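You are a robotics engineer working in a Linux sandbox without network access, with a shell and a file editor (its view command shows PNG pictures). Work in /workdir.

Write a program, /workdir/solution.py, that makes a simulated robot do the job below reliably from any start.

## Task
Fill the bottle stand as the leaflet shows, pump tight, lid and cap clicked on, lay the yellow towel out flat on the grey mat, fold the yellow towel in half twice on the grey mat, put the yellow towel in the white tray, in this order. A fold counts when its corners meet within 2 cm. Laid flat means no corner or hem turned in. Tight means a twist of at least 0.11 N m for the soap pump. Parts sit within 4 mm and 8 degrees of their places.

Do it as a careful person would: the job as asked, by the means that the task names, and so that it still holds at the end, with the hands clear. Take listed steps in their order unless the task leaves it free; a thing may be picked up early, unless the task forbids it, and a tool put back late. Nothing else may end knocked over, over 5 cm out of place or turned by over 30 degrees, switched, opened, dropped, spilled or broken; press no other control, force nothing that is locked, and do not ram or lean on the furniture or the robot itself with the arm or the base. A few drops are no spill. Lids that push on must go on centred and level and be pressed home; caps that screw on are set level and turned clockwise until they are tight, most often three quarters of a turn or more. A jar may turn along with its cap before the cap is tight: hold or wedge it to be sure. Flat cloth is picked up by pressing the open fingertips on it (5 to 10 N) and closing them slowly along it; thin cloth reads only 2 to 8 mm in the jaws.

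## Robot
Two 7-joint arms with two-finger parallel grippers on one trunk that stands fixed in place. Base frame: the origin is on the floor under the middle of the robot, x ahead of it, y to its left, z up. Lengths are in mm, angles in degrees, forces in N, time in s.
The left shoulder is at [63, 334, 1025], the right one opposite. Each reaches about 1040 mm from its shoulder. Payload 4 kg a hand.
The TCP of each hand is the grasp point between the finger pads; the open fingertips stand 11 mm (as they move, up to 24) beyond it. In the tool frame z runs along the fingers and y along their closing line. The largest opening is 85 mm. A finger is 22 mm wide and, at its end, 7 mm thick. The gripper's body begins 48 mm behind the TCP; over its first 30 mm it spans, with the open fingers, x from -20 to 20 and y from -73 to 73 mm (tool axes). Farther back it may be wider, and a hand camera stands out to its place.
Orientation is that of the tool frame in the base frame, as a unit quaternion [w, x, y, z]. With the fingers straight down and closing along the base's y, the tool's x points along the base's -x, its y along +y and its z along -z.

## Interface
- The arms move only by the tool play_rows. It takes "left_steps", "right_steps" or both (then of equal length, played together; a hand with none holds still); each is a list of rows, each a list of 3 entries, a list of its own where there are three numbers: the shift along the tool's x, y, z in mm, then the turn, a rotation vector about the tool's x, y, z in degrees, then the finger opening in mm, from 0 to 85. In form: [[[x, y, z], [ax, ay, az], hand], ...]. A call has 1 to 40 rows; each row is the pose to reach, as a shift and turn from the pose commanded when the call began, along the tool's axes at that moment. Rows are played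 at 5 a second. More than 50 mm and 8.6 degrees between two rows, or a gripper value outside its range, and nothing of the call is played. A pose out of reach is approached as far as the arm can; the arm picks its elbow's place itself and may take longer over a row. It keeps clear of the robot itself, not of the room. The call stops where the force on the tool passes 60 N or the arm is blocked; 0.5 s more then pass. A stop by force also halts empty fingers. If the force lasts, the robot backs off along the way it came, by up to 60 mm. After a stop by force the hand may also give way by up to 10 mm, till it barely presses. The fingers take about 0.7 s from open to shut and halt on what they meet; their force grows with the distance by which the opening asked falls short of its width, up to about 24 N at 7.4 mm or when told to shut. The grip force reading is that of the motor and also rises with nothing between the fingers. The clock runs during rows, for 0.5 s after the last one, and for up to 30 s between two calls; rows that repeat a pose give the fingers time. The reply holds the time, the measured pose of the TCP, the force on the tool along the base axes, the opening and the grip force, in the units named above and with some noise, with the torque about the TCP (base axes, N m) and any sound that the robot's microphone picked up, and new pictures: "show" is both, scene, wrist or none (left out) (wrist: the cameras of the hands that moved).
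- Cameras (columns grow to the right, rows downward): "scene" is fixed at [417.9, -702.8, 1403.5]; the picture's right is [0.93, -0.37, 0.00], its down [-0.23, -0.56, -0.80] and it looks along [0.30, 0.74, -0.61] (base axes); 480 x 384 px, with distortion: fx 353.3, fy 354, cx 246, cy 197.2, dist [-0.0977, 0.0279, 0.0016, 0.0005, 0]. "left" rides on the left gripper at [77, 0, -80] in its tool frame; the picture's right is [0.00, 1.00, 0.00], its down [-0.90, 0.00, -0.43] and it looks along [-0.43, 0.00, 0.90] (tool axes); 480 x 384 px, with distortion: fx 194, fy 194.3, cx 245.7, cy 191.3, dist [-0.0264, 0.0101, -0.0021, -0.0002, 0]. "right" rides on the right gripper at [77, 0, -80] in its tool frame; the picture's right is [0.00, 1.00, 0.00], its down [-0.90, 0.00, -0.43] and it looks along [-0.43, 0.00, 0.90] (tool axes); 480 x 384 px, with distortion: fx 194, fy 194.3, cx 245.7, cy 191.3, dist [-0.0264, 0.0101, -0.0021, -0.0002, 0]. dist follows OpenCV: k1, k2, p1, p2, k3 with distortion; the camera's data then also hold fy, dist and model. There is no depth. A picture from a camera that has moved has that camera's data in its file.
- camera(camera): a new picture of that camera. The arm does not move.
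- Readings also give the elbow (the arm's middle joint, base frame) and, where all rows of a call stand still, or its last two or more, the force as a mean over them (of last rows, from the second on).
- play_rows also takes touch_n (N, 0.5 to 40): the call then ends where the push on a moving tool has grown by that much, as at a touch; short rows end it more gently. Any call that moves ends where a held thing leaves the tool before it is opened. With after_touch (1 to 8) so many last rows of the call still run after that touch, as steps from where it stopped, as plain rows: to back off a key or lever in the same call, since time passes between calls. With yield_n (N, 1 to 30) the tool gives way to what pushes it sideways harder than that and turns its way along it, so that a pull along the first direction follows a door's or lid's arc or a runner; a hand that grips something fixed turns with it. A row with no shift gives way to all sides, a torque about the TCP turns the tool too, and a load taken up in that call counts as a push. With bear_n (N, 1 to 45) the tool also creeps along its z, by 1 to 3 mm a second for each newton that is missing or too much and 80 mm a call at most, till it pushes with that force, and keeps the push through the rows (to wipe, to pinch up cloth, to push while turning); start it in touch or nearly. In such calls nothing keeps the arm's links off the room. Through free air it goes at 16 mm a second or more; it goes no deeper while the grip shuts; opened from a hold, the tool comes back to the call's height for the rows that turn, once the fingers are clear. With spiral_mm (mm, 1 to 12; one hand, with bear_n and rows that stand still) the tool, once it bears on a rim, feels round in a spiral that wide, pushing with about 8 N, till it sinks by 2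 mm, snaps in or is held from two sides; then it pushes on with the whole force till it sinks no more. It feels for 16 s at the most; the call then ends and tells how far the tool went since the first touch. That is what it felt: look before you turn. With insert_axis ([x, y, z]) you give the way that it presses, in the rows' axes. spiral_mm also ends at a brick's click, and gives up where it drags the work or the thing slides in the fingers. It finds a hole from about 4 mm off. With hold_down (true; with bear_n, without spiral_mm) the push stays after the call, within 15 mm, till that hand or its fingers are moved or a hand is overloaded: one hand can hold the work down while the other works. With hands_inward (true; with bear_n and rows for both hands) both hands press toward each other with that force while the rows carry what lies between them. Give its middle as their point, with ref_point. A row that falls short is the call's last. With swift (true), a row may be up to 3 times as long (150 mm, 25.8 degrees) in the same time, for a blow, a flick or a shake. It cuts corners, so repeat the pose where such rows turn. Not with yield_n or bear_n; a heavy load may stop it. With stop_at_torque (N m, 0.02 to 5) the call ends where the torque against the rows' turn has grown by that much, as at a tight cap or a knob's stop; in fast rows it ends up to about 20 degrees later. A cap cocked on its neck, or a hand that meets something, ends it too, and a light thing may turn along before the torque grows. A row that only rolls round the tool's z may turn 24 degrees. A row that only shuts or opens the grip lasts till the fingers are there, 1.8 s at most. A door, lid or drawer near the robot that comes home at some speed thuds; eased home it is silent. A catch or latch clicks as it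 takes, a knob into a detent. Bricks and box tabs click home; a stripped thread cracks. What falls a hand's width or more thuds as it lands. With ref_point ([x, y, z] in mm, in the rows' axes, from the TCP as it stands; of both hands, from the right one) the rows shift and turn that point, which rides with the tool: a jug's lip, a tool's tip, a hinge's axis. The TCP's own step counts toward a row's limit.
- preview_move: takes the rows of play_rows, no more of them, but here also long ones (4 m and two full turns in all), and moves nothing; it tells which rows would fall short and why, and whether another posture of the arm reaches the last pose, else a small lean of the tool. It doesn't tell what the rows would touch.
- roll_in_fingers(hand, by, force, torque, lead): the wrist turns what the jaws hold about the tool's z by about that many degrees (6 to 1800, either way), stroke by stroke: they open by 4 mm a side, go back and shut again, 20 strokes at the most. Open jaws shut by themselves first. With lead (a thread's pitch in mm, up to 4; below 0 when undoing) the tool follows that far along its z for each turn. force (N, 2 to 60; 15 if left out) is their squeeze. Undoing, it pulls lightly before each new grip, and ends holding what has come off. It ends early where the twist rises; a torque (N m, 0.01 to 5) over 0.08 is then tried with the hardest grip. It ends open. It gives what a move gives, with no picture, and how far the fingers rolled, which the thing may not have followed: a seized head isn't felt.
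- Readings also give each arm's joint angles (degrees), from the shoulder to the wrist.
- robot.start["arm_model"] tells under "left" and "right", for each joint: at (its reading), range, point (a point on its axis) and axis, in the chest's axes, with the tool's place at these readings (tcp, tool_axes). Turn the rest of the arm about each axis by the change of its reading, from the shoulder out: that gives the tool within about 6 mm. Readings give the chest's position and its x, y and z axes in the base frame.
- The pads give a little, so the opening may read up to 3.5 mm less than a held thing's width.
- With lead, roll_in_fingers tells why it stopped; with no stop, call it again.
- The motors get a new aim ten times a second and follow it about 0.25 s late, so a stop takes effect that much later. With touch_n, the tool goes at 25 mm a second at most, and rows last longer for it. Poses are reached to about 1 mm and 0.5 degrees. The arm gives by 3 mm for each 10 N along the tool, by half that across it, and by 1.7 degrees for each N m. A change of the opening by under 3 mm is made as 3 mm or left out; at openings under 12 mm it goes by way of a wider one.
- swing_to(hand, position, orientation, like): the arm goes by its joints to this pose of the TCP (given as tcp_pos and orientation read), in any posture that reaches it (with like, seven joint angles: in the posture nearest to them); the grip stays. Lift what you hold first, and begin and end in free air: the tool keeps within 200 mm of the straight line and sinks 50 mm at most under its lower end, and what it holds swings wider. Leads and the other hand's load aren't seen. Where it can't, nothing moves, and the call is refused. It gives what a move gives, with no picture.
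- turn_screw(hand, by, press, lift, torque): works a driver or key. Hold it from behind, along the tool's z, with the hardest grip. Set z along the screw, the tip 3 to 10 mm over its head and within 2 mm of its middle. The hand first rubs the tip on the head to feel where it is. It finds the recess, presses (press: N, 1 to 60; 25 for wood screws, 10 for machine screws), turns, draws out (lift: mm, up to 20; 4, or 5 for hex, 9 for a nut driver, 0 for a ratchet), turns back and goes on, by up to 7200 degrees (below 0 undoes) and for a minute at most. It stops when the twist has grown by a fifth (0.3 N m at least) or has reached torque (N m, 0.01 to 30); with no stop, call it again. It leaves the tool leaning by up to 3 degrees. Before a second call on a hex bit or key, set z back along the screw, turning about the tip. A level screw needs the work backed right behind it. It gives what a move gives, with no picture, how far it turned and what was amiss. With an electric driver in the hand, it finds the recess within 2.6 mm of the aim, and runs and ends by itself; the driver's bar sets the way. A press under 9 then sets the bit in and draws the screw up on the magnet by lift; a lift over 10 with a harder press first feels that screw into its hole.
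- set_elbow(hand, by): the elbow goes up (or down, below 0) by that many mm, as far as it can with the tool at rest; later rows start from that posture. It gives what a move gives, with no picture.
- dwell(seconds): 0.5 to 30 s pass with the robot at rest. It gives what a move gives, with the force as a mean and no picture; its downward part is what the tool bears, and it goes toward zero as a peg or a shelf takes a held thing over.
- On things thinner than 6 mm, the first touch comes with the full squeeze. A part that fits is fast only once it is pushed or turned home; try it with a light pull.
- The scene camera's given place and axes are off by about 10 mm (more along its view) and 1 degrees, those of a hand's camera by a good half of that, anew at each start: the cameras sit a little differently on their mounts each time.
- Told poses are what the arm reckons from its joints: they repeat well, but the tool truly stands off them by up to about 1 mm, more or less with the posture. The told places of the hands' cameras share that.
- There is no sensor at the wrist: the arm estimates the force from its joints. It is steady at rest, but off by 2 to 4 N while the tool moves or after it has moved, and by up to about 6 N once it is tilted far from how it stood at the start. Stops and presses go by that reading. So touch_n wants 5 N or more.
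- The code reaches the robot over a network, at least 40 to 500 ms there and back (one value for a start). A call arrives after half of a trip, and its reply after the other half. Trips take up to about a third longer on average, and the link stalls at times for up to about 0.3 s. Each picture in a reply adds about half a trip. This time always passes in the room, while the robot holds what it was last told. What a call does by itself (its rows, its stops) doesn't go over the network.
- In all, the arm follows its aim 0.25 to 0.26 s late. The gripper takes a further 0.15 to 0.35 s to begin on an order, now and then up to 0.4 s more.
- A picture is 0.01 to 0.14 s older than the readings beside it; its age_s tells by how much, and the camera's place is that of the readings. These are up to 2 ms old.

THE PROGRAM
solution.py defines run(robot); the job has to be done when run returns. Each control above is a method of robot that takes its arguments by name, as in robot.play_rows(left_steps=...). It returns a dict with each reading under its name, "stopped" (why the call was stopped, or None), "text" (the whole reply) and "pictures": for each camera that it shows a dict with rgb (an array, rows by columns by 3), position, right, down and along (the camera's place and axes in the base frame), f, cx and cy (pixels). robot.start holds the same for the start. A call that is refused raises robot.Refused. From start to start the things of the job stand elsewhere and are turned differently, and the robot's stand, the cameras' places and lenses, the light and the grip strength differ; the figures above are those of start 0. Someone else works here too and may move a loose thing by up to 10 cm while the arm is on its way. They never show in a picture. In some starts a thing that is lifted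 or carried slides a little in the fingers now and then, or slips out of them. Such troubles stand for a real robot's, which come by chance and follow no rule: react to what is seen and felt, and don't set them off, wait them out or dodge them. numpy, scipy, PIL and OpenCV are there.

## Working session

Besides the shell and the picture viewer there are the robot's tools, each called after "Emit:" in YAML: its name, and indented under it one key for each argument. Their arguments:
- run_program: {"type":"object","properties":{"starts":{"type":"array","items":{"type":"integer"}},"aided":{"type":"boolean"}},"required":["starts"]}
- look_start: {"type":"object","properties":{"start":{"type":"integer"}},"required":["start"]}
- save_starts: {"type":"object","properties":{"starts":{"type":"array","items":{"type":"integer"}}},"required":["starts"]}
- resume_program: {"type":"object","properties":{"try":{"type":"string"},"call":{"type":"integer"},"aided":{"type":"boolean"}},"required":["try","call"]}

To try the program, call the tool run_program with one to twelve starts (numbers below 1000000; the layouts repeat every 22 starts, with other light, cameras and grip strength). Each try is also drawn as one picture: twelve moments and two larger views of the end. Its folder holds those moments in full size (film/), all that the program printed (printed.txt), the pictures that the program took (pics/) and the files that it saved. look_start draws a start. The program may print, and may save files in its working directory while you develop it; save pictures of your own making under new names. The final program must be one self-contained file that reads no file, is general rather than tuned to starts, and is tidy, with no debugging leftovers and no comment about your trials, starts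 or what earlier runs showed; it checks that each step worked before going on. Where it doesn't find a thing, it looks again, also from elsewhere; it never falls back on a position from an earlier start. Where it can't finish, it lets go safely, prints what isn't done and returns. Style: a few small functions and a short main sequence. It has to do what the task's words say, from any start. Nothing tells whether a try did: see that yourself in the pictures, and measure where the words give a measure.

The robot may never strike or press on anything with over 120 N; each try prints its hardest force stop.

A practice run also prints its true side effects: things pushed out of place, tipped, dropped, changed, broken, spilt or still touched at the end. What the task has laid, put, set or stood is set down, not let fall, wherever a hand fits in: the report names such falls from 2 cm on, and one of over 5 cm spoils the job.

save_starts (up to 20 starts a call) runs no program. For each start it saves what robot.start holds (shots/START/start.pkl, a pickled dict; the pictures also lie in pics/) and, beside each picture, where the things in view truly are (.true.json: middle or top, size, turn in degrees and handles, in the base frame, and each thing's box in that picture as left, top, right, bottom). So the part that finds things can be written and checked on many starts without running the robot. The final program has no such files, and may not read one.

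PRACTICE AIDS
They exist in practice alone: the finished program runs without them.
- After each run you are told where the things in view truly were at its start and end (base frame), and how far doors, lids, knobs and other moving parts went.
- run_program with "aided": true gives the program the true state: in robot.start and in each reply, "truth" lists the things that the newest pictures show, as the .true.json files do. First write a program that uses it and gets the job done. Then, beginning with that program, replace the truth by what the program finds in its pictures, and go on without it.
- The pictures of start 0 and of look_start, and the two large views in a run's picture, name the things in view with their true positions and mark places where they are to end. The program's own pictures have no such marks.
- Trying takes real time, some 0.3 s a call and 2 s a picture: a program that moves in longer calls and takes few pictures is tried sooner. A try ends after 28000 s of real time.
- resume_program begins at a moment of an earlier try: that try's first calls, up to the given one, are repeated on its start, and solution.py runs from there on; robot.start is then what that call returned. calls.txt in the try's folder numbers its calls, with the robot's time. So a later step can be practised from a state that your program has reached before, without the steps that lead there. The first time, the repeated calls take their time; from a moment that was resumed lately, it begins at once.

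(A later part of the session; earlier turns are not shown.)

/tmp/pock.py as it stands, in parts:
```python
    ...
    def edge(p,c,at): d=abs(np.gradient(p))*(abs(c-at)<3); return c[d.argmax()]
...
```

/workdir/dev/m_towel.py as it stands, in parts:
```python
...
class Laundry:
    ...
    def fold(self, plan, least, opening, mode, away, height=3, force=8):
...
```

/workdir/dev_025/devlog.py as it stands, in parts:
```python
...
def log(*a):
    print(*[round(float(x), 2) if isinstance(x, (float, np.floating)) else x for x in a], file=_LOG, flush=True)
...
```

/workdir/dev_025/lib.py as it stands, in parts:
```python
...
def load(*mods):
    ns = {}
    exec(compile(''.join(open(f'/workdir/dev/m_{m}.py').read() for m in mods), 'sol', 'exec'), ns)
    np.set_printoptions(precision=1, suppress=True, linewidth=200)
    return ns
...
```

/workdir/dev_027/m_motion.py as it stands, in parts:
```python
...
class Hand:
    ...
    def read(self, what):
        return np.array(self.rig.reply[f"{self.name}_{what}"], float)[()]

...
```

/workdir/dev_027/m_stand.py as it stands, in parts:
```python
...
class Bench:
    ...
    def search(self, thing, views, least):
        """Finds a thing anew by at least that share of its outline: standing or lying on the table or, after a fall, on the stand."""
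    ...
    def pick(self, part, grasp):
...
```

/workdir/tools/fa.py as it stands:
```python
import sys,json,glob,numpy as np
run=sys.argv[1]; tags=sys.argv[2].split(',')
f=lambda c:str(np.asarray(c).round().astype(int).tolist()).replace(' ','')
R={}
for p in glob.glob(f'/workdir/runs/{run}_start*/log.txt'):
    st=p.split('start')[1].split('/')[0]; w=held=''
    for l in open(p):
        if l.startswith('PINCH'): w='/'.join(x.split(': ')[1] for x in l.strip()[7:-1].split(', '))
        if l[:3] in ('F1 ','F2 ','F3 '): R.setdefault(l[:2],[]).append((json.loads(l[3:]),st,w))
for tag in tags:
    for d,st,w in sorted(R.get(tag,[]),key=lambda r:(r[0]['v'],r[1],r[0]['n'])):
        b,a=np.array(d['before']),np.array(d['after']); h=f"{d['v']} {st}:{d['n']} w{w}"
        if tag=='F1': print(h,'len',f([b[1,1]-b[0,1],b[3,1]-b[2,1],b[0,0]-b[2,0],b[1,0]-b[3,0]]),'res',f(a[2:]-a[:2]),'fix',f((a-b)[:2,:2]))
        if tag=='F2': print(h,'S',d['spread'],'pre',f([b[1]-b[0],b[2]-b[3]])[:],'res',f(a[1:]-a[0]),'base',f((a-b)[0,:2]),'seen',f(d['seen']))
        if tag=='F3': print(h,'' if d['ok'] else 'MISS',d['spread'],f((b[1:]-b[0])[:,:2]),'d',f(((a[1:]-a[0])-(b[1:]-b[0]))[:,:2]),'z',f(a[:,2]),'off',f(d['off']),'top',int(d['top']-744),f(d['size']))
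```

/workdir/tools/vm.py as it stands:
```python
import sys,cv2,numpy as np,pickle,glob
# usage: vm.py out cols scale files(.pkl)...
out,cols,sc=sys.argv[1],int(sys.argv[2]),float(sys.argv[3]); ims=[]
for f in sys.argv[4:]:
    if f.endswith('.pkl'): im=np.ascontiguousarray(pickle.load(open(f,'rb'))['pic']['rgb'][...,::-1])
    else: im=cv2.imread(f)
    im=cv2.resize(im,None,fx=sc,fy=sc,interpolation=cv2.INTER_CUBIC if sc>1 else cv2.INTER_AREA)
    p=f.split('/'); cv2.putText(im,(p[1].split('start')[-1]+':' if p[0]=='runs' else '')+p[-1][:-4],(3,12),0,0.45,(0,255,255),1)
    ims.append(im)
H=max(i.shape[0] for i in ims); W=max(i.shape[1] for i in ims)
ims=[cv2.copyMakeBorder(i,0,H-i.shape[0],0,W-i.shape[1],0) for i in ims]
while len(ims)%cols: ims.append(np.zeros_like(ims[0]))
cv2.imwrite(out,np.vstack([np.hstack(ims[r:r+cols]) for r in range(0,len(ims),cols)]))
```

Emit:
run_program:
  starts: [3,10,13,18,21,5,8,16,25,32,35,54]
  aided: true

```text
start 3: the program ran to its end; ended at 321 s after 164 calls; force stops 0; side effects: none; picture: runs/028_start3/film.png
truly, at the start (base frame, mm): soap bottle middle [681.0, 643.0, 791.0], turned 97.0 degrees; freshener jar middle [547.0, 464.0, 767.0], turned 97.0 degrees; gargle bottle middle [639.0, 309.0, 784.0], turned -121.0 degrees; soap pump middle [632.0, 415.0, 752.0], turned -64.0 degrees; vented lid middle [557.0, 321.0, 749.0], turned -113.0 degrees; dosing cap middle [671.0, 530.0, 752.0], turned 136.0 degrees; yellow towel middle [937.0, -196.0, 757.0], its own corners [[906.0, -217.0, 743.0], [943.0, -298.0, 744.0], [1008.0, -88.0, 743.0], [791.0, -118.0, 744.0]], 40% lying open; grey mat top [715.0, 90.0, 744.0], turned -90.0 degrees; white tray top [637.0, -268.0, 744.0], turned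 -94.0 degrees; pump holder middle [658.0, 411.0, 791.0], turned -93.0 degrees; white tray middle [637.0, -268.0, 752.0], turned -94.0 degrees; bottle stand middle [760.0, 413.0, 753.0], turned -90.0 degrees
truly, at the end (base frame, mm): soap bottle middle [681.0, 643.0, 791.0], turned 97.0 degrees; freshener jar middle [547.0, 464.0, 767.0], turned 97.0 degrees; gargle bottle middle [639.0, 309.0, 784.0], turned -121.0 degrees; soap pump middle [632.0, 415.0, 752.0], turned -64.0 degrees; vented lid middle [557.0, 321.0, 749.0], turned -113.0 degrees; dosing cap middle [671.0, 530.0, 752.0], turned 136.0 degrees; yellow towel middle [595.0, -248.0, 759.0], its own corners [[634.0, -325.0, 761.0], [601.0, -354.0, 756.0], [613.0, -348.0, 752.0], [620.0, -346.0, 747.0]], 26% lying open; grey mat top [715.0, 90.0, 744.0], turned -90.0 degrees; white tray top [638.0, -268.0, 744.0], turned -94.0 degrees; white tray middle [638.0, -268.0, 752.0], turned -94.0 degrees; pump holder middle [658.0, 411.0, 791.0], turned -93.0 degrees

start 10: the program ran to its end; ended at 225 s after 128 calls; force stops 0; side effects: none; picture: runs/028_start10/film.png
truly, at the start (base frame, mm): soap bottle middle [694.0, 632.0, 791.0], turned -168.0 degrees; freshener jar middle [594.0, 623.0, 767.0], turned -23.0 degrees; gargle bottle middle [660.0, 328.0, 784.0], turned -90.0 degrees; soap pump middle [653.0, 480.0, 752.0], turned 164.0 degrees; vented lid middle [560.0, 431.0, 749.0], turned -89.0 degrees; dosing cap middle [572.0, 360.0, 752.0], turned 174.0 degrees; yellow towel middle [917.0, -198.0, 759.0], its own corners [[884.0, -223.0, 743.0], [926.0, -299.0, 743.0], [996.0, -85.0, 745.0], [785.0, -95.0, 749.0]], 37% lying open; grey mat top [715.0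, 90.0, 744.0], turned -90.0 degrees; white tray top [645.0, -245.0, 744.0], turned -90.0 degrees; white tray middle [645.0, -245.0, 752.0], turned -90.0 degrees; pump holder middle [652.0, 395.0, 791.0], turned -86.0 degrees
truly, at the end (base frame, mm): soap bottle middle [694.0, 632.0, 791.0], turned -168.0 degrees; freshener jar middle [594.0, 623.0, 767.0], turned -23.0 degrees; gargle bottle middle [660.0, 328.0, 784.0], turned -90.0 degrees; soap pump middle [653.0, 480.0, 752.0], turned 164.0 degrees; vented lid middle [560.0, 431.0, 749.0], turned -89.0 degrees; dosing cap middle [572.0, 360.0, 752.0], turned 174.0 degrees; yellow towel middle [688.0, 61.0, 758.0], its own corners [[785.0, 61.0, 763.0], [784.0, 25.0, 748.0], [763.0, -28.0, 747.0], [759.0, -16.0, 747.0]], 29% lying open; grey mat top [715.0, 90.0, 744.0], turned -90.0 degrees; white tray top [645.0, -245.0, 744.0], turned -90.0 degrees; white tray middle [645.0, -245.0, 752.0], turned -90.0 degrees; pump holder middle [652.0, 395.0, 791.0], turned -86.0 degrees; bottle stand middle [760.0, 413.0, 753.0], turned -90.0 degrees

start 13: the program ran to its end; ended at 192 s after 93 calls; force stops 0; side effects: none; picture: runs/028_start13/film.png
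truly, at the start (base frame, mm): soap bottle middle [733.0, 566.0, 791.0], turned 163.0 degrees; freshener jar middle [637.0, 527.0, 767.0], turned -73.0 degrees; gargle bottle middle [529.0, 321.0, 784.0], turned -83.0 degrees; soap pump middle [633.0, 380.0, 752.0], turned 160.0 degrees; vented lid middle [535.0, 403.0, 749.0], turned -63.0 degrees; dosing cap middle [544.0, 491.0, 752.0], turned -68.0 degrees; yellow towel middle [917.0, -174.0, 758.0], its own corners [[895.0, -190.0, 743.0], [928.0, -275.0, 745.0], [980.0, -52.0, 745.0], [783.0, -84.0, 747.0]], 37% lying open; grey mat top [715.0, 90.0, 744.0], turned -90.0 degrees; white tray top [634.0, -249.0, 744.0], turned -87.0 degrees; white tray middle [634.0, -249.0, 752.0], turned -87.0 degrees; pump holder middle [672.0, 355.0, 791.0], turned -96.0 degrees
truly, at the end (base frame, mm): soap bottle middle [733.0, 566.0, 791.0], turned 163.0 degrees; freshener jar middle [637.0, 527.0, 767.0], turned -73.0 degrees; gargle bottle middle [529.0, 321.0, 784.0], turned -83.0 degrees; soap pump middle [633.0, 380.0, 752.0], turned 160.0 degrees; vented lid middle [535.0, 403.0, 749.0], turned -63.0 degrees; dosing cap middle [544.0, 491.0, 752.0], turned -68.0 degrees; yellow towel middle [701.0, 83.0, 758.0], its own corners [[798.0, 33.0, 760.0], [740.0, -17.0, 747.0], [783.0, 17.0, 747.0], [774.0, 38.0, 747.0]], 29% lying open; grey mat top [715.0, 90.0, 744.0], turned -90.0 degrees; white tray top [634.0, -249.0, 744.0], turned -87.0 degrees; pump holder middle [672.0, 355.0, 791.0], turned -96.0 degrees; white tray middle [634.0, -249.0, 752.0], turned -87.0 degrees; bottle stand middle [760.0, 413.0, 753.0], turned -90.0 degrees

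start 18: the program ran to its end; ended at 406 s after 174 calls; force stops 0; side effects: none; picture: runs/028_start18/film.png
truly, at the start (base frame, mm): soap bottle middle [870.0, -208.0, 791.0], turned 21.0 degrees; freshener jar middle [721.0, -88.0, 767.0], turned 125.0 degrees; gargle bottle middle [628.0, -300.0, 784.0], turned -141.0 degrees; soap pump middle [662.0, -124.0, 752.0], turned -132.0 degrees; vented lid middle [548.0, -178.0, 749.0], turned -21.0 degrees; dosing cap middle [583.0, -250.0, 752.0], turned -177.0 degrees; yellow towel middle [468.0, -842.0, 758.0], its own corners [[424.0, -835.0, 743.0], [402.0, -918.0, 743.0], [593.0, -803.0, 743.0], [414.0, -684.0, 749.0]], 41% lying open; grey mat top [499.0, -513.0, 744.0], turned -135.0 degrees; white tray top [182.0, -719.0, 744.0], turned -138.0 degrees; pump holder middle [679.0, -192.0, 791.0], turned -140.0 degrees; white tray middle [182.0, -719.0, 752.0], turned -138.0 degrees
truly, at the end (base frame, mm): soap bottle middle [870.0, -208.0, 791.0], turned 21.0 degrees; freshener jar middle [721.0, -88.0, 767.0], turned 125.0 degrees; gargle bottle middle [628.0, -300.0, 784.0], turned -141.0 degrees; soap pump middle [662.0, -124.0, 752.0], turned -132.0 degrees; vented lid middle [548.0, -178.0, 749.0], turned -21.0 degrees; dosing cap middle [583.0, -250.0, 752.0], turned -177.0 degrees; yellow towel middle [447.0, -547.0, 755.0], its own corners [[388.0, -580.0, 747.0], [515.0, -682.0, 747.0], [490.0, -693.0, 747.0], [268.0, -503.0, 751.0]], 48% lying open; grey mat top [499.0, -513.0, 744.0], turned -135.0 degrees; white tray top [182.0, -719.0, 744.0], turned -138.0 degrees; white tray middle [182.0, -719.0, 752.0], turned -138.0 degrees

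start 21: the program ran to its end; ended at 195 s after 99 calls; force stops 0; side effects: none; picture: runs/028_start21/film.png
truly, at the start (base frame, mm): soap bottle middle [703.0, -115.0, 791.0], turned 159.0 degrees; freshener jar middle [627.0, -170.0, 767.0], turned -114.0 degrees; gargle bottle middle [905.0, -186.0, 784.0], turned -131.0 degrees; soap pump middle [739.0, -181.0, 752.0], turned 41.0 degrees; vented lid middle [635.0, -296.0, 749.0], turned -168.0 degrees; dosing cap middle [577.0, -244.0, 752.0], turned 150.0 degrees; yellow towel middle [436.0, -889.0, 759.0], its own corners [[386.0, -865.0, 743.0], [368.0, -952.0, 743.0], [582.0, -913.0, 745.0], [446.0, -743.0, 743.0]], 36% lying open; grey mat top [499.0, -513.0, 744.0], turned -135.0 degrees; white tray top [197.0, -708.0, 744.0], turned -137.0 degrees
truly, at the end (base frame, mm): soap bottle middle [703.0, -115.0, 791.0], turned 159.0 degrees; freshener jar middle [627.0, -170.0, 767.0], turned -114.0 degrees; gargle bottle middle [905.0, -186.0, 784.0], turned -131.0 degrees; soap pump middle [739.0, -181.0, 752.0], turned 41.0 degrees; vented lid middle [635.0, -296.0, 749.0], turned -168.0 degrees; dosing cap middle [577.0, -244.0, 752.0], turned 150.0 degrees; yellow towel middle [491.0, -486.0, 757.0], its own corners [[385.0, -477.0, 747.0], [393.0, -443.0, 747.0], [398.0, -503.0, 749.0], [398.0, -473.0, 757.0]], 28% lying open; grey mat top [499.0, -513.0, 744.0], turned -135.0 degrees; white tray top [197.0, -708.0, 744.0], turned -137.0 degrees; white tray middle [197.0, -708.0, 752.0], turned -137.0 degrees; pump holder middle [694.0, -234.0, 791.0], turned -131.0 degrees; bottle stand middle [759.0, -316.0, 753.0], turned -135.0 degrees

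start 5: the program ran to its end; ended at 274 s after 126 calls; force stops 0; side effects: none; picture: runs/028_start5/film.png
truly, at the start (base frame, mm): soap bottle middle [637.0, 380.0, 791.0], turned 61.0 degrees; freshener jar middle [591.0, 291.0, 767.0], turned -81.0 degrees; gargle bottle middle [621.0, 130.0, 784.0], turned -76.0 degrees; soap pump middle [508.0, 372.0, 752.0], turned 103.0 degrees; vented lid middle [541.0, 189.0, 749.0], turned -83.0 degrees; dosing cap middle [539.0, 113.0, 752.0], turned -142.0 degrees; yellow towel middle [944.0, -442.0, 759.0], its own corners [[912.0, -443.0, 743.0], [939.0, -536.0, 743.0], [1068.0, -354.0, 744.0], [847.0, -320.0, 744.0]], 39% lying open; grey mat top [715.0, -110.0, 744.0], turned -90.0 degrees; white tray top [626.0, -435.0, 744.0], turned -91.0 degrees; pump holder middle [655.0, 210.0, 791.0], turned -90.0 degrees; white tray middle [626.0, -435.0, 752.0], turned -91.0 degrees; bottle stand middle [760.0, 213.0, 753.0], turned -90.0 degrees
truly, at the end (base frame, mm): soap bottle middle [637.0, 380.0, 791.0], turned 61.0 degrees; gargle bottle middle [621.0, 130.0, 784.0], turned -76.0 degrees; vented lid middle [541.0, 189.0, 749.0], turned -83.0 degrees; dosing cap middle [539.0, 113.0, 752.0], turned -142.0 degrees; yellow towel middle [709.0, -102.0, 759.0], its own corners [[779.0, -83.0, 747.0], [780.0, -35.0, 747.0], [774.0, -28.0, 753.0], [776.0, -42.0, 777.0]], 27% lying open; grey mat top [715.0, -110.0, 744.0], turned -90.0 degrees; white tray top [626.0, -435.0, 744.0], turned -91.0 degrees; white tray middle [626.0, -435.0, 752.0], turned -91.0 degrees; pump holder middle [655.0, 210.0, 791.0], turned -90.0 degrees; bottle stand middle [760.0, 213.0, 753.0], turned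 -90.0 degrees

start 8: the program ran to its end; ended at 335 s after 146 calls; force stops 0; side effects: none; picture: runs/028_start8/film.png
truly, at the start (base frame, mm): soap bottle middle [655.0, 498.0, 791.0], turned -90.0 degrees; freshener jar middle [569.0, 585.0, 767.0], turned -96.0 degrees; gargle bottle middle [630.0, 341.0, 784.0], turned -102.0 degrees; soap pump middle [487.0, 556.0, 752.0], turned 155.0 degrees; vented lid middle [567.0, 498.0, 749.0], turned -141.0 degrees; dosing cap middle [536.0, 361.0, 752.0], turned -123.0 degrees; yellow towel middle [943.0, -196.0, 760.0], its own corners [[909.0, -218.0, 743.0], [985.0, -288.0, 743.0], [978.0, -51.0, 744.0], [808.0, -168.0, 743.0]], 35% lying open; grey mat top [715.0, 90.0, 744.0], turned -90.0 degrees; white tray top [637.0, -283.0, 744.0], turned -88.0 degrees; white tray middle [637.0, -283.0, 752.0], turned -88.0 degrees
truly, at the end (base frame, mm): soap bottle middle [655.0, 498.0, 791.0], turned -90.0 degrees; freshener jar middle [569.0, 585.0, 767.0], turned -96.0 degrees; gargle bottle middle [630.0, 341.0, 784.0], turned -102.0 degrees; soap pump middle [487.0, 556.0, 752.0], turned 155.0 degrees; vented lid middle [567.0, 498.0, 749.0], turned -141.0 degrees; dosing cap middle [536.0, 361.0, 752.0], turned -123.0 degrees; yellow towel middle [628.0, -286.0, 758.0], its own corners [[629.0, -269.0, 747.0], [703.0, -332.0, 760.0], [704.0, -348.0, 759.0], [708.0, -339.0, 747.0]], 26% lying open; grey mat top [715.0, 90.0, 744.0], turned -90.0 degrees; white tray top [637.0, -283.0, 744.0], turned -88.0 degrees; white tray middle [637.0, -283.0, 752.0], turned -88.0 degrees; pump holder middle [655.0, 410.0, 791.0], turned -90.0 degrees

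start 16: the program ran to its end; ended at 385 s after 188 calls; force stops 0; side effects: none; picture: runs/028_start16/film.png
truly, at the start (base frame, mm): soap bottle middle [646.0, 610.0, 791.0], turned -53.0 degrees; freshener jar middle [560.0, 464.0, 767.0], turned -85.0 degrees; gargle bottle middle [682.0, 491.0, 784.0], turned -82.0 degrees; soap pump middle [649.0, 333.0, 759.0], turned 47.0 degrees; vented lid middle [544.0, 585.0, 749.0], turned -47.0 degrees; dosing cap middle [534.0, 382.0, 752.0], turned -116.0 degrees; yellow towel middle [901.0, -219.0, 758.0], its own corners [[878.0, -246.0, 743.0], [927.0, -320.0, 744.0], [959.0, -92.0, 745.0], [749.0, -146.0, 744.0]], 36% lying open; grey mat top [715.0, 90.0, 744.0], turned -90.0 degrees; white tray top [625.0, -278.0, 744.0], turned -89.0 degrees; pump holder middle [655.0, 410.0, 791.0], turned -90.0 degrees; bottle stand middle [760.0, 413.0, 753.0], turned -90.0 degrees; white tray middle [625.0, -278.0, 752.0], turned -89.0 degrees
truly, at the end (base frame, mm): soap bottle middle [646.0, 610.0, 791.0], turned -53.0 degrees; freshener jar middle [560.0, 464.0, 767.0], turned -85.0 degrees; gargle bottle middle [682.0, 491.0, 784.0], turned -82.0 degrees; soap pump middle [649.0, 333.0, 759.0], turned 47.0 degrees; vented lid middle [544.0, 585.0, 749.0], turned -47.0 degrees; dosing cap middle [534.0, 382.0, 752.0], turned -116.0 degrees; yellow towel middle [635.0, 138.0, 756.0], its own corners [[720.0, 94.0, 747.0], [710.0, 94.0, 773.0], [713.0, 68.0, 756.0], [715.0, 75.0, 748.0]], 27% lying open; grey mat top [715.0, 90.0, 744.0], turned -90.0 degrees; white tray top [625.0, -278.0, 744.0], turned -89.0 degrees; pump holder middle [655.0, 410.0, 791.0], turned -90.0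 degrees; bottle stand middle [760.0, 413.0, 753.0], turned -90.0 degrees; white tray middle [625.0, -278.0, 752.0], turned -89.0 degrees

start 25: the program ran to its end; ended at 304 s after 154 calls; force stops 0; side effects: none; picture: runs/028_start25/film.png
truly, at the start (base frame, mm): soap bottle middle [681.0, 643.0, 791.0], turned 97.0 degrees; freshener jar middle [547.0, 464.0, 767.0], turned 97.0 degrees; gargle bottle middle [639.0, 309.0, 784.0], turned -121.0 degrees; soap pump middle [632.0, 415.0, 752.0], turned -64.0 degrees; vented lid middle [557.0, 321.0, 749.0], turned -113.0 degrees; dosing cap middle [671.0, 530.0, 752.0], turned 136.0 degrees; yellow towel middle [937.0, -196.0, 757.0], its own corners [[906.0, -217.0, 743.0], [943.0, -298.0, 744.0], [1008.0, -88.0, 743.0], [791.0, -118.0, 744.0]], 40% lying open; grey mat top [715.0, 90.0, 744.0], turned -90.0 degrees; white tray top [637.0, -268.0, 744.0], turned -94.0 degrees; white tray middle [637.0, -268.0, 752.0], turned -94.0 degrees; pump holder middle [658.0, 411.0, 791.0], turned -93.0 degrees; bottle stand middle [760.0, 413.0, 753.0], turned -90.0 degrees
truly, at the end (base frame, mm): soap bottle middle [681.0, 643.0, 791.0], turned 97.0 degrees; freshener jar middle [547.0, 464.0, 767.0], turned 97.0 degrees; gargle bottle middle [639.0, 309.0, 784.0], turned -121.0 degrees; soap pump middle [632.0, 415.0, 752.0], turned -64.0 degrees; vented lid middle [557.0, 321.0, 749.0], turned -113.0 degrees; dosing cap middle [671.0, 530.0, 752.0], turned 136.0 degrees; yellow towel middle [677.0, 111.0, 756.0], its own corners [[762.0, 79.0, 776.0], [765.0, 52.0, 758.0], [760.0, 57.0, 753.0], [756.0, 59.0, 747.0]], 27% lying open; grey mat top [715.0, 90.0, 744.0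], turned -90.0 degrees; white tray top [637.0, -268.0, 744.0], turned -94.0 degrees; pump holder middle [658.0, 411.0, 791.0], turned -93.0 degrees; bottle stand middle [760.0, 413.0, 753.0], turned -90.0 degrees; white tray middle [637.0, -268.0, 752.0], turned -94.0 degrees

start 32: the program ran to its end; ended at 292 s after 137 calls; force stops 0; side effects: hand towel on the floor; picture: runs/028_start32/film.png
truly, at the start (base frame, mm): soap bottle middle [694.0, 632.0, 791.0], turned -168.0 degrees; freshener jar middle [594.0, 623.0, 767.0], turned -23.0 degrees; gargle bottle middle [660.0, 328.0, 784.0], turned -90.0 degrees; soap pump middle [653.0, 480.0, 752.0], turned 164.0 degrees; vented lid middle [560.0, 431.0, 749.0], turned -89.0 degrees; dosing cap middle [572.0, 360.0, 752.0], turned 174.0 degrees; yellow towel middle [917.0, -198.0, 759.0], its own corners [[884.0, -223.0, 743.0], [926.0, -299.0, 743.0], [996.0, -85.0, 745.0], [785.0, -95.0, 749.0]], 37% lying open; grey mat top [715.0, 90.0, 744.0], turned -90.0 degrees; white tray top [645.0, -245.0, 744.0], turned -90.0 degrees; white tray middle [645.0, -245.0, 752.0], turned -90.0 degrees; pump holder middle [652.0, 395.0, 791.0], turned -86.0 degrees; bottle stand middle [760.0, 413.0, 753.0], turned -90.0 degrees
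truly, at the end (base frame, mm): soap bottle middle [694.0, 632.0, 791.0], turned -168.0 degrees; freshener jar middle [594.0, 623.0, 767.0], turned -23.0 degrees; gargle bottle middle [660.0, 328.0, 784.0], turned -90.0 degrees; soap pump middle [653.0, 480.0, 752.0], turned 164.0 degrees; vented lid middle [560.0, 431.0, 749.0], turned -89.0 degrees; dosing cap middle [572.0, 360.0, 752.0], turned 174.0 degrees; yellow towel middle [460.0, 150.0, 14.0], its own corners [[575.0, 163.0, 3.0], [425.0, -35.0, 3.0], [355.0, 179.0, 7.0], [495.0, 233.0, 3.0]], 40% lying open; grey mat top [715.0, 90.0, 744.0], turned -90.0 degrees; white tray top [645.0, -245.0, 744.0], turned -90.0 degrees; white tray middle [645.0, -245.0, 752.0], turned -90.0 degrees; pump holder middle [652.0, 395.0, 791.0], turned -86.0 degrees

start 35: the program ran to its end; ended at 223 s after 128 calls; force stops 0; side effects: none; picture: runs/028_start35/film.png
truly, at the start (base frame, mm): soap bottle middle [732.0, 566.0, 791.0], turned 163.0 degrees; freshener jar middle [636.0, 527.0, 767.0], turned -73.0 degrees; gargle bottle middle [529.0, 321.0, 784.0], turned -83.0 degrees; soap pump middle [633.0, 380.0, 752.0], turned 160.0 degrees; vented lid middle [535.0, 403.0, 749.0], turned -63.0 degrees; dosing cap middle [544.0, 491.0, 752.0], turned -68.0 degrees; yellow towel middle [917.0, -173.0, 758.0], its own corners [[895.0, -190.0, 743.0], [928.0, -275.0, 745.0], [980.0, -51.0, 745.0], [783.0, -84.0, 747.0]], 37% lying open; grey mat top [715.0, 90.0, 744.0], turned -90.0 degrees; white tray top [634.0, -249.0, 744.0], turned -87.0 degrees; pump holder middle [672.0, 355.0, 791.0], turned -96.0 degrees; white tray middle [634.0, -249.0, 752.0], turned -87.0 degrees
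truly, at the end (base frame, mm): soap bottle middle [732.0, 566.0, 791.0], turned 163.0 degrees; freshener jar middle [636.0, 527.0, 767.0], turned -73.0 degrees; gargle bottle middle [529.0, 321.0, 784.0], turned -83.0 degrees; soap pump middle [633.0, 380.0, 752.0], turned 160.0 degrees; vented lid middle [535.0, 403.0, 749.0], turned -63.0 degrees; yellow towel middle [693.0, 70.0, 758.0], its own corners [[790.0, 77.0, 766.0], [783.0, 12.0, 761.0], [781.0, 9.0, 750.0], [773.0, 32.0, 747.0]], 28% lying open; grey mat top [715.0, 90.0, 744.0], turned -90.0 degrees; white tray top [634.0, -249.0, 744.0], turned -87.0 degrees; pump holder middle [672.0, 355.0, 791.0], turned -96.0 degrees; white tray middle [634.0, -249.0, 752.0], turned -87.0 degrees; bottle stand middle [760.0, 413.0, 753.0], turned -90.0 degrees

start 54: the program ran to its end; ended at 369 s after 169 calls; force stops 0; side effects: none; picture: runs/028_start54/film.png
truly, at the start (base frame, mm): soap bottle middle [695.0, 632.0, 791.0], turned -168.0 degrees; freshener jar middle [594.0, 623.0, 767.0], turned -24.0 degrees; gargle bottle middle [660.0, 328.0, 784.0], turned -90.0 degrees; soap pump middle [653.0, 480.0, 752.0], turned 164.0 degrees; vented lid middle [560.0, 431.0, 749.0], turned -89.0 degrees; dosing cap middle [572.0, 360.0, 752.0], turned 174.0 degrees; yellow towel middle [917.0, -198.0, 759.0], its own corners [[883.0, -223.0, 743.0], [926.0, -299.0, 743.0], [996.0, -85.0, 745.0], [785.0, -95.0, 749.0]], 37% lying open; grey mat top [715.0, 90.0, 744.0], turned -90.0 degrees; white tray top [645.0, -245.0, 744.0], turned -90.0 degrees; white tray middle [645.0, -245.0, 752.0], turned -90.0 degrees
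truly, at the end (base frame, mm): soap bottle middle [695.0, 632.0, 791.0], turned -168.0 degrees; freshener jar middle [594.0, 623.0, 767.0], turned -24.0 degrees; gargle bottle middle [660.0, 328.0, 784.0], turned -90.0 degrees; soap pump middle [653.0, 480.0, 752.0], turned 164.0 degrees; vented lid middle [560.0, 431.0, 749.0], turned -89.0 degrees; dosing cap middle [572.0, 360.0, 752.0], turned 174.0 degrees; yellow towel middle [674.0, 122.0, 756.0], its own corners [[764.0, 95.0, 761.0], [754.0, 52.0, 750.0], [758.0, 65.0, 748.0], [761.0, 81.0, 747.0]], 28% lying open; grey mat top [715.0, 90.0, 744.0], turned -90.0 degrees; white tray top [645.0, -245.0, 744.0], turned -90.0 degrees; pump holder middle [652.0, 395.0, 791.0], turned -86.0 degrees; bottle stand middle [760.0, 413.0, 753.0], turned -90.0 degrees; white tray middle [645.0, -245.0, 752.0], turned -90.0 degrees
```

```bash
cd /workdir; sed -i "s/for d,st,w in sorted(R.get(tag,\[\]),key=lambda r:(r\[0\]\['v'\],r\[1\],r\[0\]\['n'\])):/for d,st,w in sorted(R.get(tag,[]),key=lambda r:(r[0]['v'] if len(sys.argv)<4 else 0,r[1],r[0]['n'])):/" tools/fa.py; python3 tools/fa.py 028 F2,F3 | sed 's/ seen.*//; s/ base.*//; s/ top.*//'; grep -c Traceback runs/028*/log.txt | grep -v ':0'; grep -h 'TROUBLE\|blocked' runs/028*/log.txt | sort | uniq -c
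```

```text
S 10:128 w5.9 S 91 pre [[2,8,-11],[25,1,-13]] res [[13,3,0],[-36,31,1],[-72,38,16]]
S 16:128 w7.3 S 27 pre [[1,-1,-11],[18,-2,-6]] res [[20,-10,4],[25,-11,21],[-1,-19,24]]
S 21:99 w6.6 S 60 pre [[-11,-4,-6],[5,-6,-3]] res [[50,-33,-2],[29,-6,-2],[24,-19,8]]
S 35:128 w8.0 S 68 pre [[3,4,-11],[41,-6,-13]] res [[24,4,3],[22,6,14],[-41,24,19]]
T 13:93 w5.9 S 76 pre [[11,4,-11],[17,-8,-18]] res [[22,7,0],[52,-38,0],[7,23,13]]
T 25:94 w8.1 S 26 pre [[10,7,-14],[12,4,-18]] res [[9,4,6],[12,7,11],[-14,13,27]]
T 5:110 w7.9 S 45 pre [[7,1,-11],[11,-5,-13]] res [[36,0,6],[45,-8,11],[28,-7,34]]
T 54:111 w8.2 S 44 pre [[12,6,-10],[28,-5,-13]] res [[17,-7,2],[26,-15,7],[-14,4,22]]
U 3:94 w7.3 S 27 pre [[15,8,-13],[16,-10,-19]] res [[22,14,16],[26,10,20],[0,19,34]]
U 8:111 w9.2 S 43 pre [[2,0,-11],[13,-1,-9]] res [[35,13,15],[43,6,28],[25,2,32]]
C 8:146 w16.0  [24, 108] [[12,-4],[22,-11],[5,-11]] d [[61,80],[60,83],[61,82]] z [3,3,15,16] off [-8,-4]
R 25:138 w8.1 MISS [27, 27] [[5,2],[9,5],[-17,11]] d [[0,0],[0,0],[0,0]] z [3,9,14,32] off [24,375]
R 3:147 w7.7 MISS [43, 43] [[7,-2],[15,-8],[-26,5]] d [[0,-1],[-1,-2],[0,3]] z [3,8,13,29] off [-87,-319]
S 16:151 w7.3 MISS [29, 29] [[18,-13],[25,-15],[-2,-17]] d [[0,0],[0,1],[0,0]] z [3,5,15,27] off [59,377]
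S 16:172 w7.3 MISS [25, 25] [[19,-5],[24,-4],[-2,-6]] d [[0,0],[0,0],[0,0]] z [3,3,10,28] off [44,391]
S 25:117 w8.1 MISS [26, 26] [[3,4],[9,7],[-16,11]] d [[0,0],[0,1],[0,0]] z [3,9,13,34] off [42,356]
S 3:127 w7.7  [26, 42] [[3,1],[9,-3],[-16,7]] d [[2,-5],[3,-7],[-11,-2]] z [3,8,13,29] off [-22,12]
S 54:132 w8.2 MISS [48, 48] [[15,-9],[24,-17],[-17,7]] d [[0,0],[1,0],[0,0]] z [3,5,8,20] off [46,348]
S 54:153 w8.2 MISS [43, 43] [[14,-6],[24,-12],[-14,9]] d [[0,0],[0,-1],[0,0]] z [3,4,6,19] off [43,351]
nxA 16:159 w7.3  [29, 25] [[18,-13],[25,-14],[-2,-17]] d [[3,3],[0,6],[1,4]] z [3,4,10,29] off [-28,3]
nxA 25:104 w8.1  [26, 25] [[9,3],[13,6],[-12,14]] d [[-6,1],[-5,2],[-4,0]] z [3,9,12,36] off [-18,3]
nxA 25:146 w8.1  [27, 26] [[5,2],[9,5],[-17,11]] d [[-2,1],[-2,3],[-1,2]] z [3,9,14,31] off [-17,4]
nxA 3:104 w7.3  [27, 27] [[23,12],[26,7],[2,19]] d [[-18,-10],[-16,-7],[-16,-8]] z [3,8,15,31] off [1,15]
nxA 3:156 w7.7  [43, 43] [[7,-3],[14,-10],[-26,8]] d [[-1,0],[0,-1],[1,0]] z [3,8,13,29] off [1,1]
nxA 5:118 w7.9  [45, 53] [[36,-4],[44,-12],[27,-10]] d [[10,-3],[8,0],[12,1]] z [3,3,9,33] off [-18,2]
nxA 54:140 w8.2  [48, 45] [[15,-9],[25,-17],[-17,7]] d [[-2,0],[0,1],[2,0]] z [3,4,6,23] off [-8,4]
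nxB 16:138 w7.3  [27, 27] [[19,-11],[24,-13],[-2,-18]] d [[-2,-1],[0,2],[-1,1]] z [3,5,15,27] off [-40,2]
nxB 16:180 w7.3  [25, 25] [[19,-5],[24,-4],[-2,-6]] d [[-2,-1],[-1,-4],[-1,-3]] z [3,5,12,29] off [-33,4]
nxB 25:125 w8.1  [26, 26] [[3,4],[9,8],[-16,11]] d [[1,-2],[0,-2],[0,0]] z [3,9,13,32] off [-29,3]
nxB 3:134 w7.7  [42, 42] [[5,-4],[12,-10],[-27,5]] d [[0,-1],[0,-1],[0,-1]] z [3,8,13,29] off [0,1]
nxB 54:119 w8.2  [44, 44] [[17,-9],[25,-18],[-13,5]] d [[-3,1],[0,2],[-2,0]] z [3,5,9,26] off [-23,0]
nxB 54:161 w8.2  [43, 45] [[14,-6],[24,-13],[-14,9]] d [[0,0],[1,-1],[-1,-1]] z [3,4,6,18] off [-24,3]
nxB 8:121 w9.2  [43, 23] [[36,11],[43,3],[25,1]] d [[-24,-14],[-22,-13],[-21,-11]] z [3,8,24,26] off [-19,17]
nyA 16:167 w7.3  [25, 25] [[19,-12],[23,-11],[-3,-13]] d [[-1,5],[0,4],[0,8]] z [3,3,10,28] off [5,-26]
nyA 25:112 w8.1  [25, 26] [[3,3],[9,7],[-15,16]] d [[0,0],[1,0],[0,-4]] z [3,9,13,34] off [3,-7]
nyA 25:154 w8.1  [26, 27] [[3,3],[8,8],[-17,15]] d [[1,0],[2,-2],[0,-3]] z [3,9,14,32] off [2,-8]
nyA 3:112 w7.3  [27, 26] [[5,2],[10,-1],[-13,12]] d [[-2,-1],[-2,-2],[-3,-4]] z [3,8,15,32] off [4,-9]
nyA 3:164 w7.7  [43, 43] [[7,-2],[15,-9],[-26,4]] d [[-3,-4],[-2,-7],[1,3]] z [3,8,12,17] off [10,-20]
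nyA 5:126 w7.9  [53, 55] [[45,-8],[52,-12],[39,-10]] d [[3,2],[2,-1],[1,1]] z [3,3,9,33] off [0,-13]
nyA 54:148 w8.2  [45, 43] [[12,-10],[24,-18],[-14,8]] d [[2,3],[-1,4],[0,2]] z [3,4,6,19] off [2,-10]
nyB 16:146 w7.3  [27, 29] [[16,-14],[23,-14],[-5,-16]] d [[1,0],[1,-2],[2,-1]] z [3,5,15,27] off [0,-20]
nyB 16:188 w7.3  [25, 26] [[16,-8],[21,-10],[-4,-8]] d [[2,-1],[3,-2],[2,-2]] z [3,4,12,29] off [0,-21]
nyB 25:133 w8.1  [26, 27] [[4,2],[10,5],[-15,13]] d [[0,0],[-1,-1],[-2,-1]] z [3,9,14,32] off [3,-12]
nyB 3:142 w7.7  [42, 43] [[5,-5],[12,-11],[-27,4]] d [[1,2],[2,1],[1,4]] z [3,8,13,29] off [-3,-22]
nyB 54:127 w8.2  [44, 48] [[13,-9],[23,-17],[-15,6]] d [[2,-1],[1,-1],[-2,2]] z [3,5,8,20] off [0,-8]
nyB 54:169 w8.2  [45, 44] [[13,-8],[24,-15],[-14,8]] d [[1,0],[1,-1],[1,-1]] z [3,4,6,17] off [2,-8]
nyB 8:129 w9.2  [23, 24] [[12,-4],[20,-12],[3,-10]] d [[-1,-1],[1,-1],[1,-2]] z [3,8,23,26] off [2,-23]
      1 #94 t=230.2 rt=581 play_rows {} | l n=18 p=[511.4, 164.9, 1064.2] w=3.2 gf=43.2 F=[-0.4, -9.3, 2.1] Tz=0.0 q=[53, 32, 67, 77, -36, 92, -79] | r n=18 p=[528.6, -27.0, 1066.6] w=4.4 gf=43.1 F=[1.3, 9.8, 1.9] Tz=-0.06 q=[40, 33, 17, 57, -10, 88, -71] >> stops so far: 1 stopped in row 18 (left hand): the arm was blocked; the commanded pose is now the measured one
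      2 NUDGE blocked
      1 TROUBLE a move stopped: stopped in row 18 (left hand): the arm was blocked; the commanded pose is now the measured one
      1 TROUBLE the arm finds no way
      7 TROUBLE the fingers missed a layer of the towel
     10 TROUBLE the towel does not lie within reach
      1 TROUBLE the towel is not to be seen
```

```bash
cd /workdir
cat dev/x14.py | head -9; python3 - <<'E'
import json,glob,re,numpy as np
for run in ('021','022','025','026'):
  out=[]
  for p in sorted(glob.glob(f'runs/{run}_start*/log.txt')):
    st=p.split('start')[1].split('/')[0]; L=open(p).read().split('\n'); pick={}; f1=None
    for i,l in enumerate(L):
        if l.startswith('TRIAL'): pick=eval(l[l.index('{'):]); f1=None
        if l.startswith('F1 '):
            d=json.loads(l[3:]); a=np.array(d['after']); f1=(a[2:]-a[:2])[:,1].tolist(); 
        if l.startswith('PINCH') and f1 is not None and ',' not in l:
            z=[re.search(r'p=\[(.*?)\]',x).group(1).split(',')[2] for x in L[i-3:i] if 'bear_n' in x]
            out.append(f"{st}:l{pick.get('lean2')} d{pick.get('d2','')} {f1} z{float(z[0])-744-24.3:.1f} w{l.split(': ')[1][:-1]}"); f1=None
  print(run,' | '.join(out))
E
```

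```text
V1 = dict(A=dict(shear=8, skew1=3), B=dict(shear=11, skew1=5))
V2 = dict(A=dict(end2=22, open2=30, mode2='retreat', lean2=9, force2=12, along2=72, k2=-8, apex2=100),
          B=dict(end2=24, open2=44, mode2='up', lean2=14, force2=8, along2=72, k2=-12, apex2=100),
          C=dict(end2=22, open2=30, mode2='retreat', lean2=14, force2=12, along2=62, k2=-8, apex2=128))
LIFTS = dict(c=(42, 42, 45, 70), C=(50, 50, 45, 85), k=(36, 36, 45, 58), f=(48, 28, 0, 70), F=(58, 40, 0, 85))
TOWELS = (0, 8, 3, 14, 16, 5, 21, 2, 7, 13, 18, 10, 1, 4, 6, 9, 11, 12, 15, 17, 19, 20, 27, 40)
def choose(r, trial):
    k = TOWELS.index(START) + trial; a, b = 'AB'[k % 2], 'ABC'[k % 3]
021 0:l11 d [17, 8] z8.2 w10.8 | 0:l11 d [30, 0] z8.2 w7.9 | 14:l11 d [11, 2] z3.5 w6.8 | 16:l9 d [17, 5] z7.3 w6.3 | 16:l7 d [7, 1] z5.9 w2.8 | 18:l11 d [14, 12] z6.5 w0.0 | 2:l9 d [19, 2] z5.0 w7.7 | 21:l11 d [19, 14] z5.5 w2.7 | 3:l9 d [16, 10] z7.8 w5.6 | 3:l11 d [9, 1] z7.3 w0.0 | 5:l7 d [13, 1] z4.3 w7.6 | 5:l11 d [15, -2] z5.2 w2.0 | 7:l7 d [12, 7] z6.0 w2.3 | 8:l11 d [15, 4] z7.8 w9.7 | 8:l9 d [29, 2] z8.6 w8.0
022 0:l9 d [11, 10] z5.5 w4.7 | 13:l12 d [16, 8] z5.1 w6.5 | 14:l9 d [8, 1] z4.1 w6.1 | 16:l9 d [10, 5] z8.2 w2.4 | 2:l9 d [12, -1] z6.7 w10.8 | 3:l12 d [10, 5] z4.6 w3.5 | 5:l12 d [6, 0] z4.6 w4.9 | 7:l9 d [9, 1] z7.6 w8.1 | 8:l12 d [9, 2] z4.5 w6.0
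025 0:l14 d [11, 5] z4.3 w3.2 | 0:l14 d [15, 10] z5.1 w4.0 | 10:l9 d [12, 10] z3.4 w5.9 | 10:l14 d [21, 9] z4.0 w5.3 | 13:l14 d [13, 11] z6.3 w3.5 | 13:l14 d [25, 2] z3.9 w4.9 | 16:l14 d [16, 9] z4.9 w5.9 | 16:l9 d [16, 6] z4.3 w4.9 | 16:l14 d [19, -1] z7.7 w2.4 | 18:l14 d [16, 13] z3.6 w5.2 | 21:l14 d [18, 16] z4.7 w2.7 | 3:l9 d [15, 13] z3.8 w3.8 | 3:l14 d [15, 6] z6.1 w2.4 | 5:l9 d [7, 0] z3.7 w11.5 | 5:l14 d [9, -1] z2.5 w8.8 | 7:l9 d [10, 6] z5.8 w4.1 | 7:l14 d [12, -4] z4.9 w3.5 | 8:l14 d [12, 3] z3.0 w6.4
026 10:lNone d54 [2, -3] z6.8 w8.4 | 13:lNone d56 [4, -4] z7.4 w9.2 | 16:lNone d54 [8, 2] z6.6 w3.8 | 18:lNone d66 [8, 13] z6.4 w8.4 | 21:lNone d54 [17, 17] z6.1 w8.2 | 25:lNone d56 [5, -2] z7.7 w7.6 | 3:lNone d66 [3, -2] z6.5 w7.7 | 5:lNone d56 [13, 8] z6.9 w4.9 | 54:lNone d56 [6, -3] z7.0 w8.9 | 8:lNone d66 [12, 5] z6.2 w8.8
```

```bash
cd /workdir; python3 - <<'E'
import json
for n in (0,5,18):
    for cam in ('scene',):
        d=json.load(open(f'shots/{n}/pics/000_{cam}.true.json')); print(n,[ (t['name']) for t in d['things']][-4:], [k for k in d if k!='things'])
E
cat tools/ortho.py | head -30; python3 tools/vm.py viz/a.png 3 1 shots/0/pics/000_scene.png shots/5/pics/000_scene.png shots/18/pics/000_scene.png
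```

```text
0 ['white tray', 'pump holder', 'white tray', 'bottle stand'] ['time_s']
5 ['white tray', 'pump holder', 'white tray', 'bottle stand'] ['time_s']
18 ['grey mat', 'white tray', 'pump holder', 'white tray'] ['time_s']
import sys, glob, cv2, numpy as np
sys.path.insert(0, '/workdir/dev')
from lib import *
ns = load('geometry', 'motion', 'view', 'things', 'stand', 'towel'); ns['log'] = lambda *a: None
def V(f):
    d = pk(f); return view_of(ns, f, d['mount'], d['gain'])
def pair(run, n):
    fs = sorted(glob.glob(f'/workdir/runs/{run}/v/*.pkl'), key=lambda f: int(f.split('/')[-1].split('_')[0])); i = next(k for k, f in enumerate(fs) if int(f.split('/')[-1].split('_')[0]) == n)
    return [V(f) for f in fs[i - 1:i + 1]]
def towel(v): return next((t for t in v.truth or [] if t['name'] == 'yellow towel'), None)
def scene(run, z=747):
    st = int(run.split('start')[1]) % 22; T = shot(st)[1]; tr = T['white tray']; m = T['grey mat']; m = m.get('centre') or m['top']
    return ns['frame']((m[0], m[1], z), -45 if st in (18, 21) else 0), ns['frame']((tr.get('centre') or tr['top']), tr['yaw'])
def cloth_of(run, n, z=747):
    vs = pair(run, n); return ns['Cloth'](vs, *scene(run, z)), vs
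def ortho(run, n, size=250, pitch=1.25, z=747, text=''):
    cl, vs = cloth_of(run, n, z); t = towel(vs[1]) or towel(vs[0])
    c = cl.middle if cl.area > 3000 else np.array(t['centre'])
    F = ns['frame']((c[0], c[1], z), ns['heading'](cl.plane.R[:, 0])); g = F.grid(size, pitch)[::-1, ::-1]
    v = max(vs, key=lambda v: v.shows(cl.ring).sum())
    im = np.clip(v.colours(g), 0, 255).astype(np.uint8)[..., ::-1].copy()
    P = lambda p: tuple(int(x) for x in ((size - F.local(np.array(p, float))[[1, 0]]) / pitch))
    if t:
        for k, p in enumerate(t['own_corners']): cv2.circle(im, P(p), 2, (0, 0, 255), -1); cv2.putText(im, str(k), P(p), 0, 0.5, (0, 0, 255), 1)
    for k in cl.corners[:5] if size > 150 else []:
        if k.score > 0: cv2.circle(im, P(k.p), 6, (255, 100, 0), 1); cv2.putText(im, f'{k.score:.1f}', P(k.p - k.inward * 22 + F.R @ (-5, 12, 0)), 0, 0.4, (255, 255, 255), 1)
    if os.environ.get('E'):
        for e in sorted(cl.edges(), key=lambda e: -e.score)[:4]:
            cv2.line(im, P(e.ends[0]), P(e.ends[1]), (255, 0, 255), 1); cv2.putText(im, f'{e.score:.2f}', P(e.ends.mean(0) + e.inward * 20), 0, 0.45, (160, 0, 0), 1)
    cv2.putText(im, f"{run.split('start')[1]}:{n} o={t and t['lies_open']} a={cl.area / 292 / 312:.2f} {text}", (3, 12), 0, 0.45, (0, 255, 255), 1)
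```

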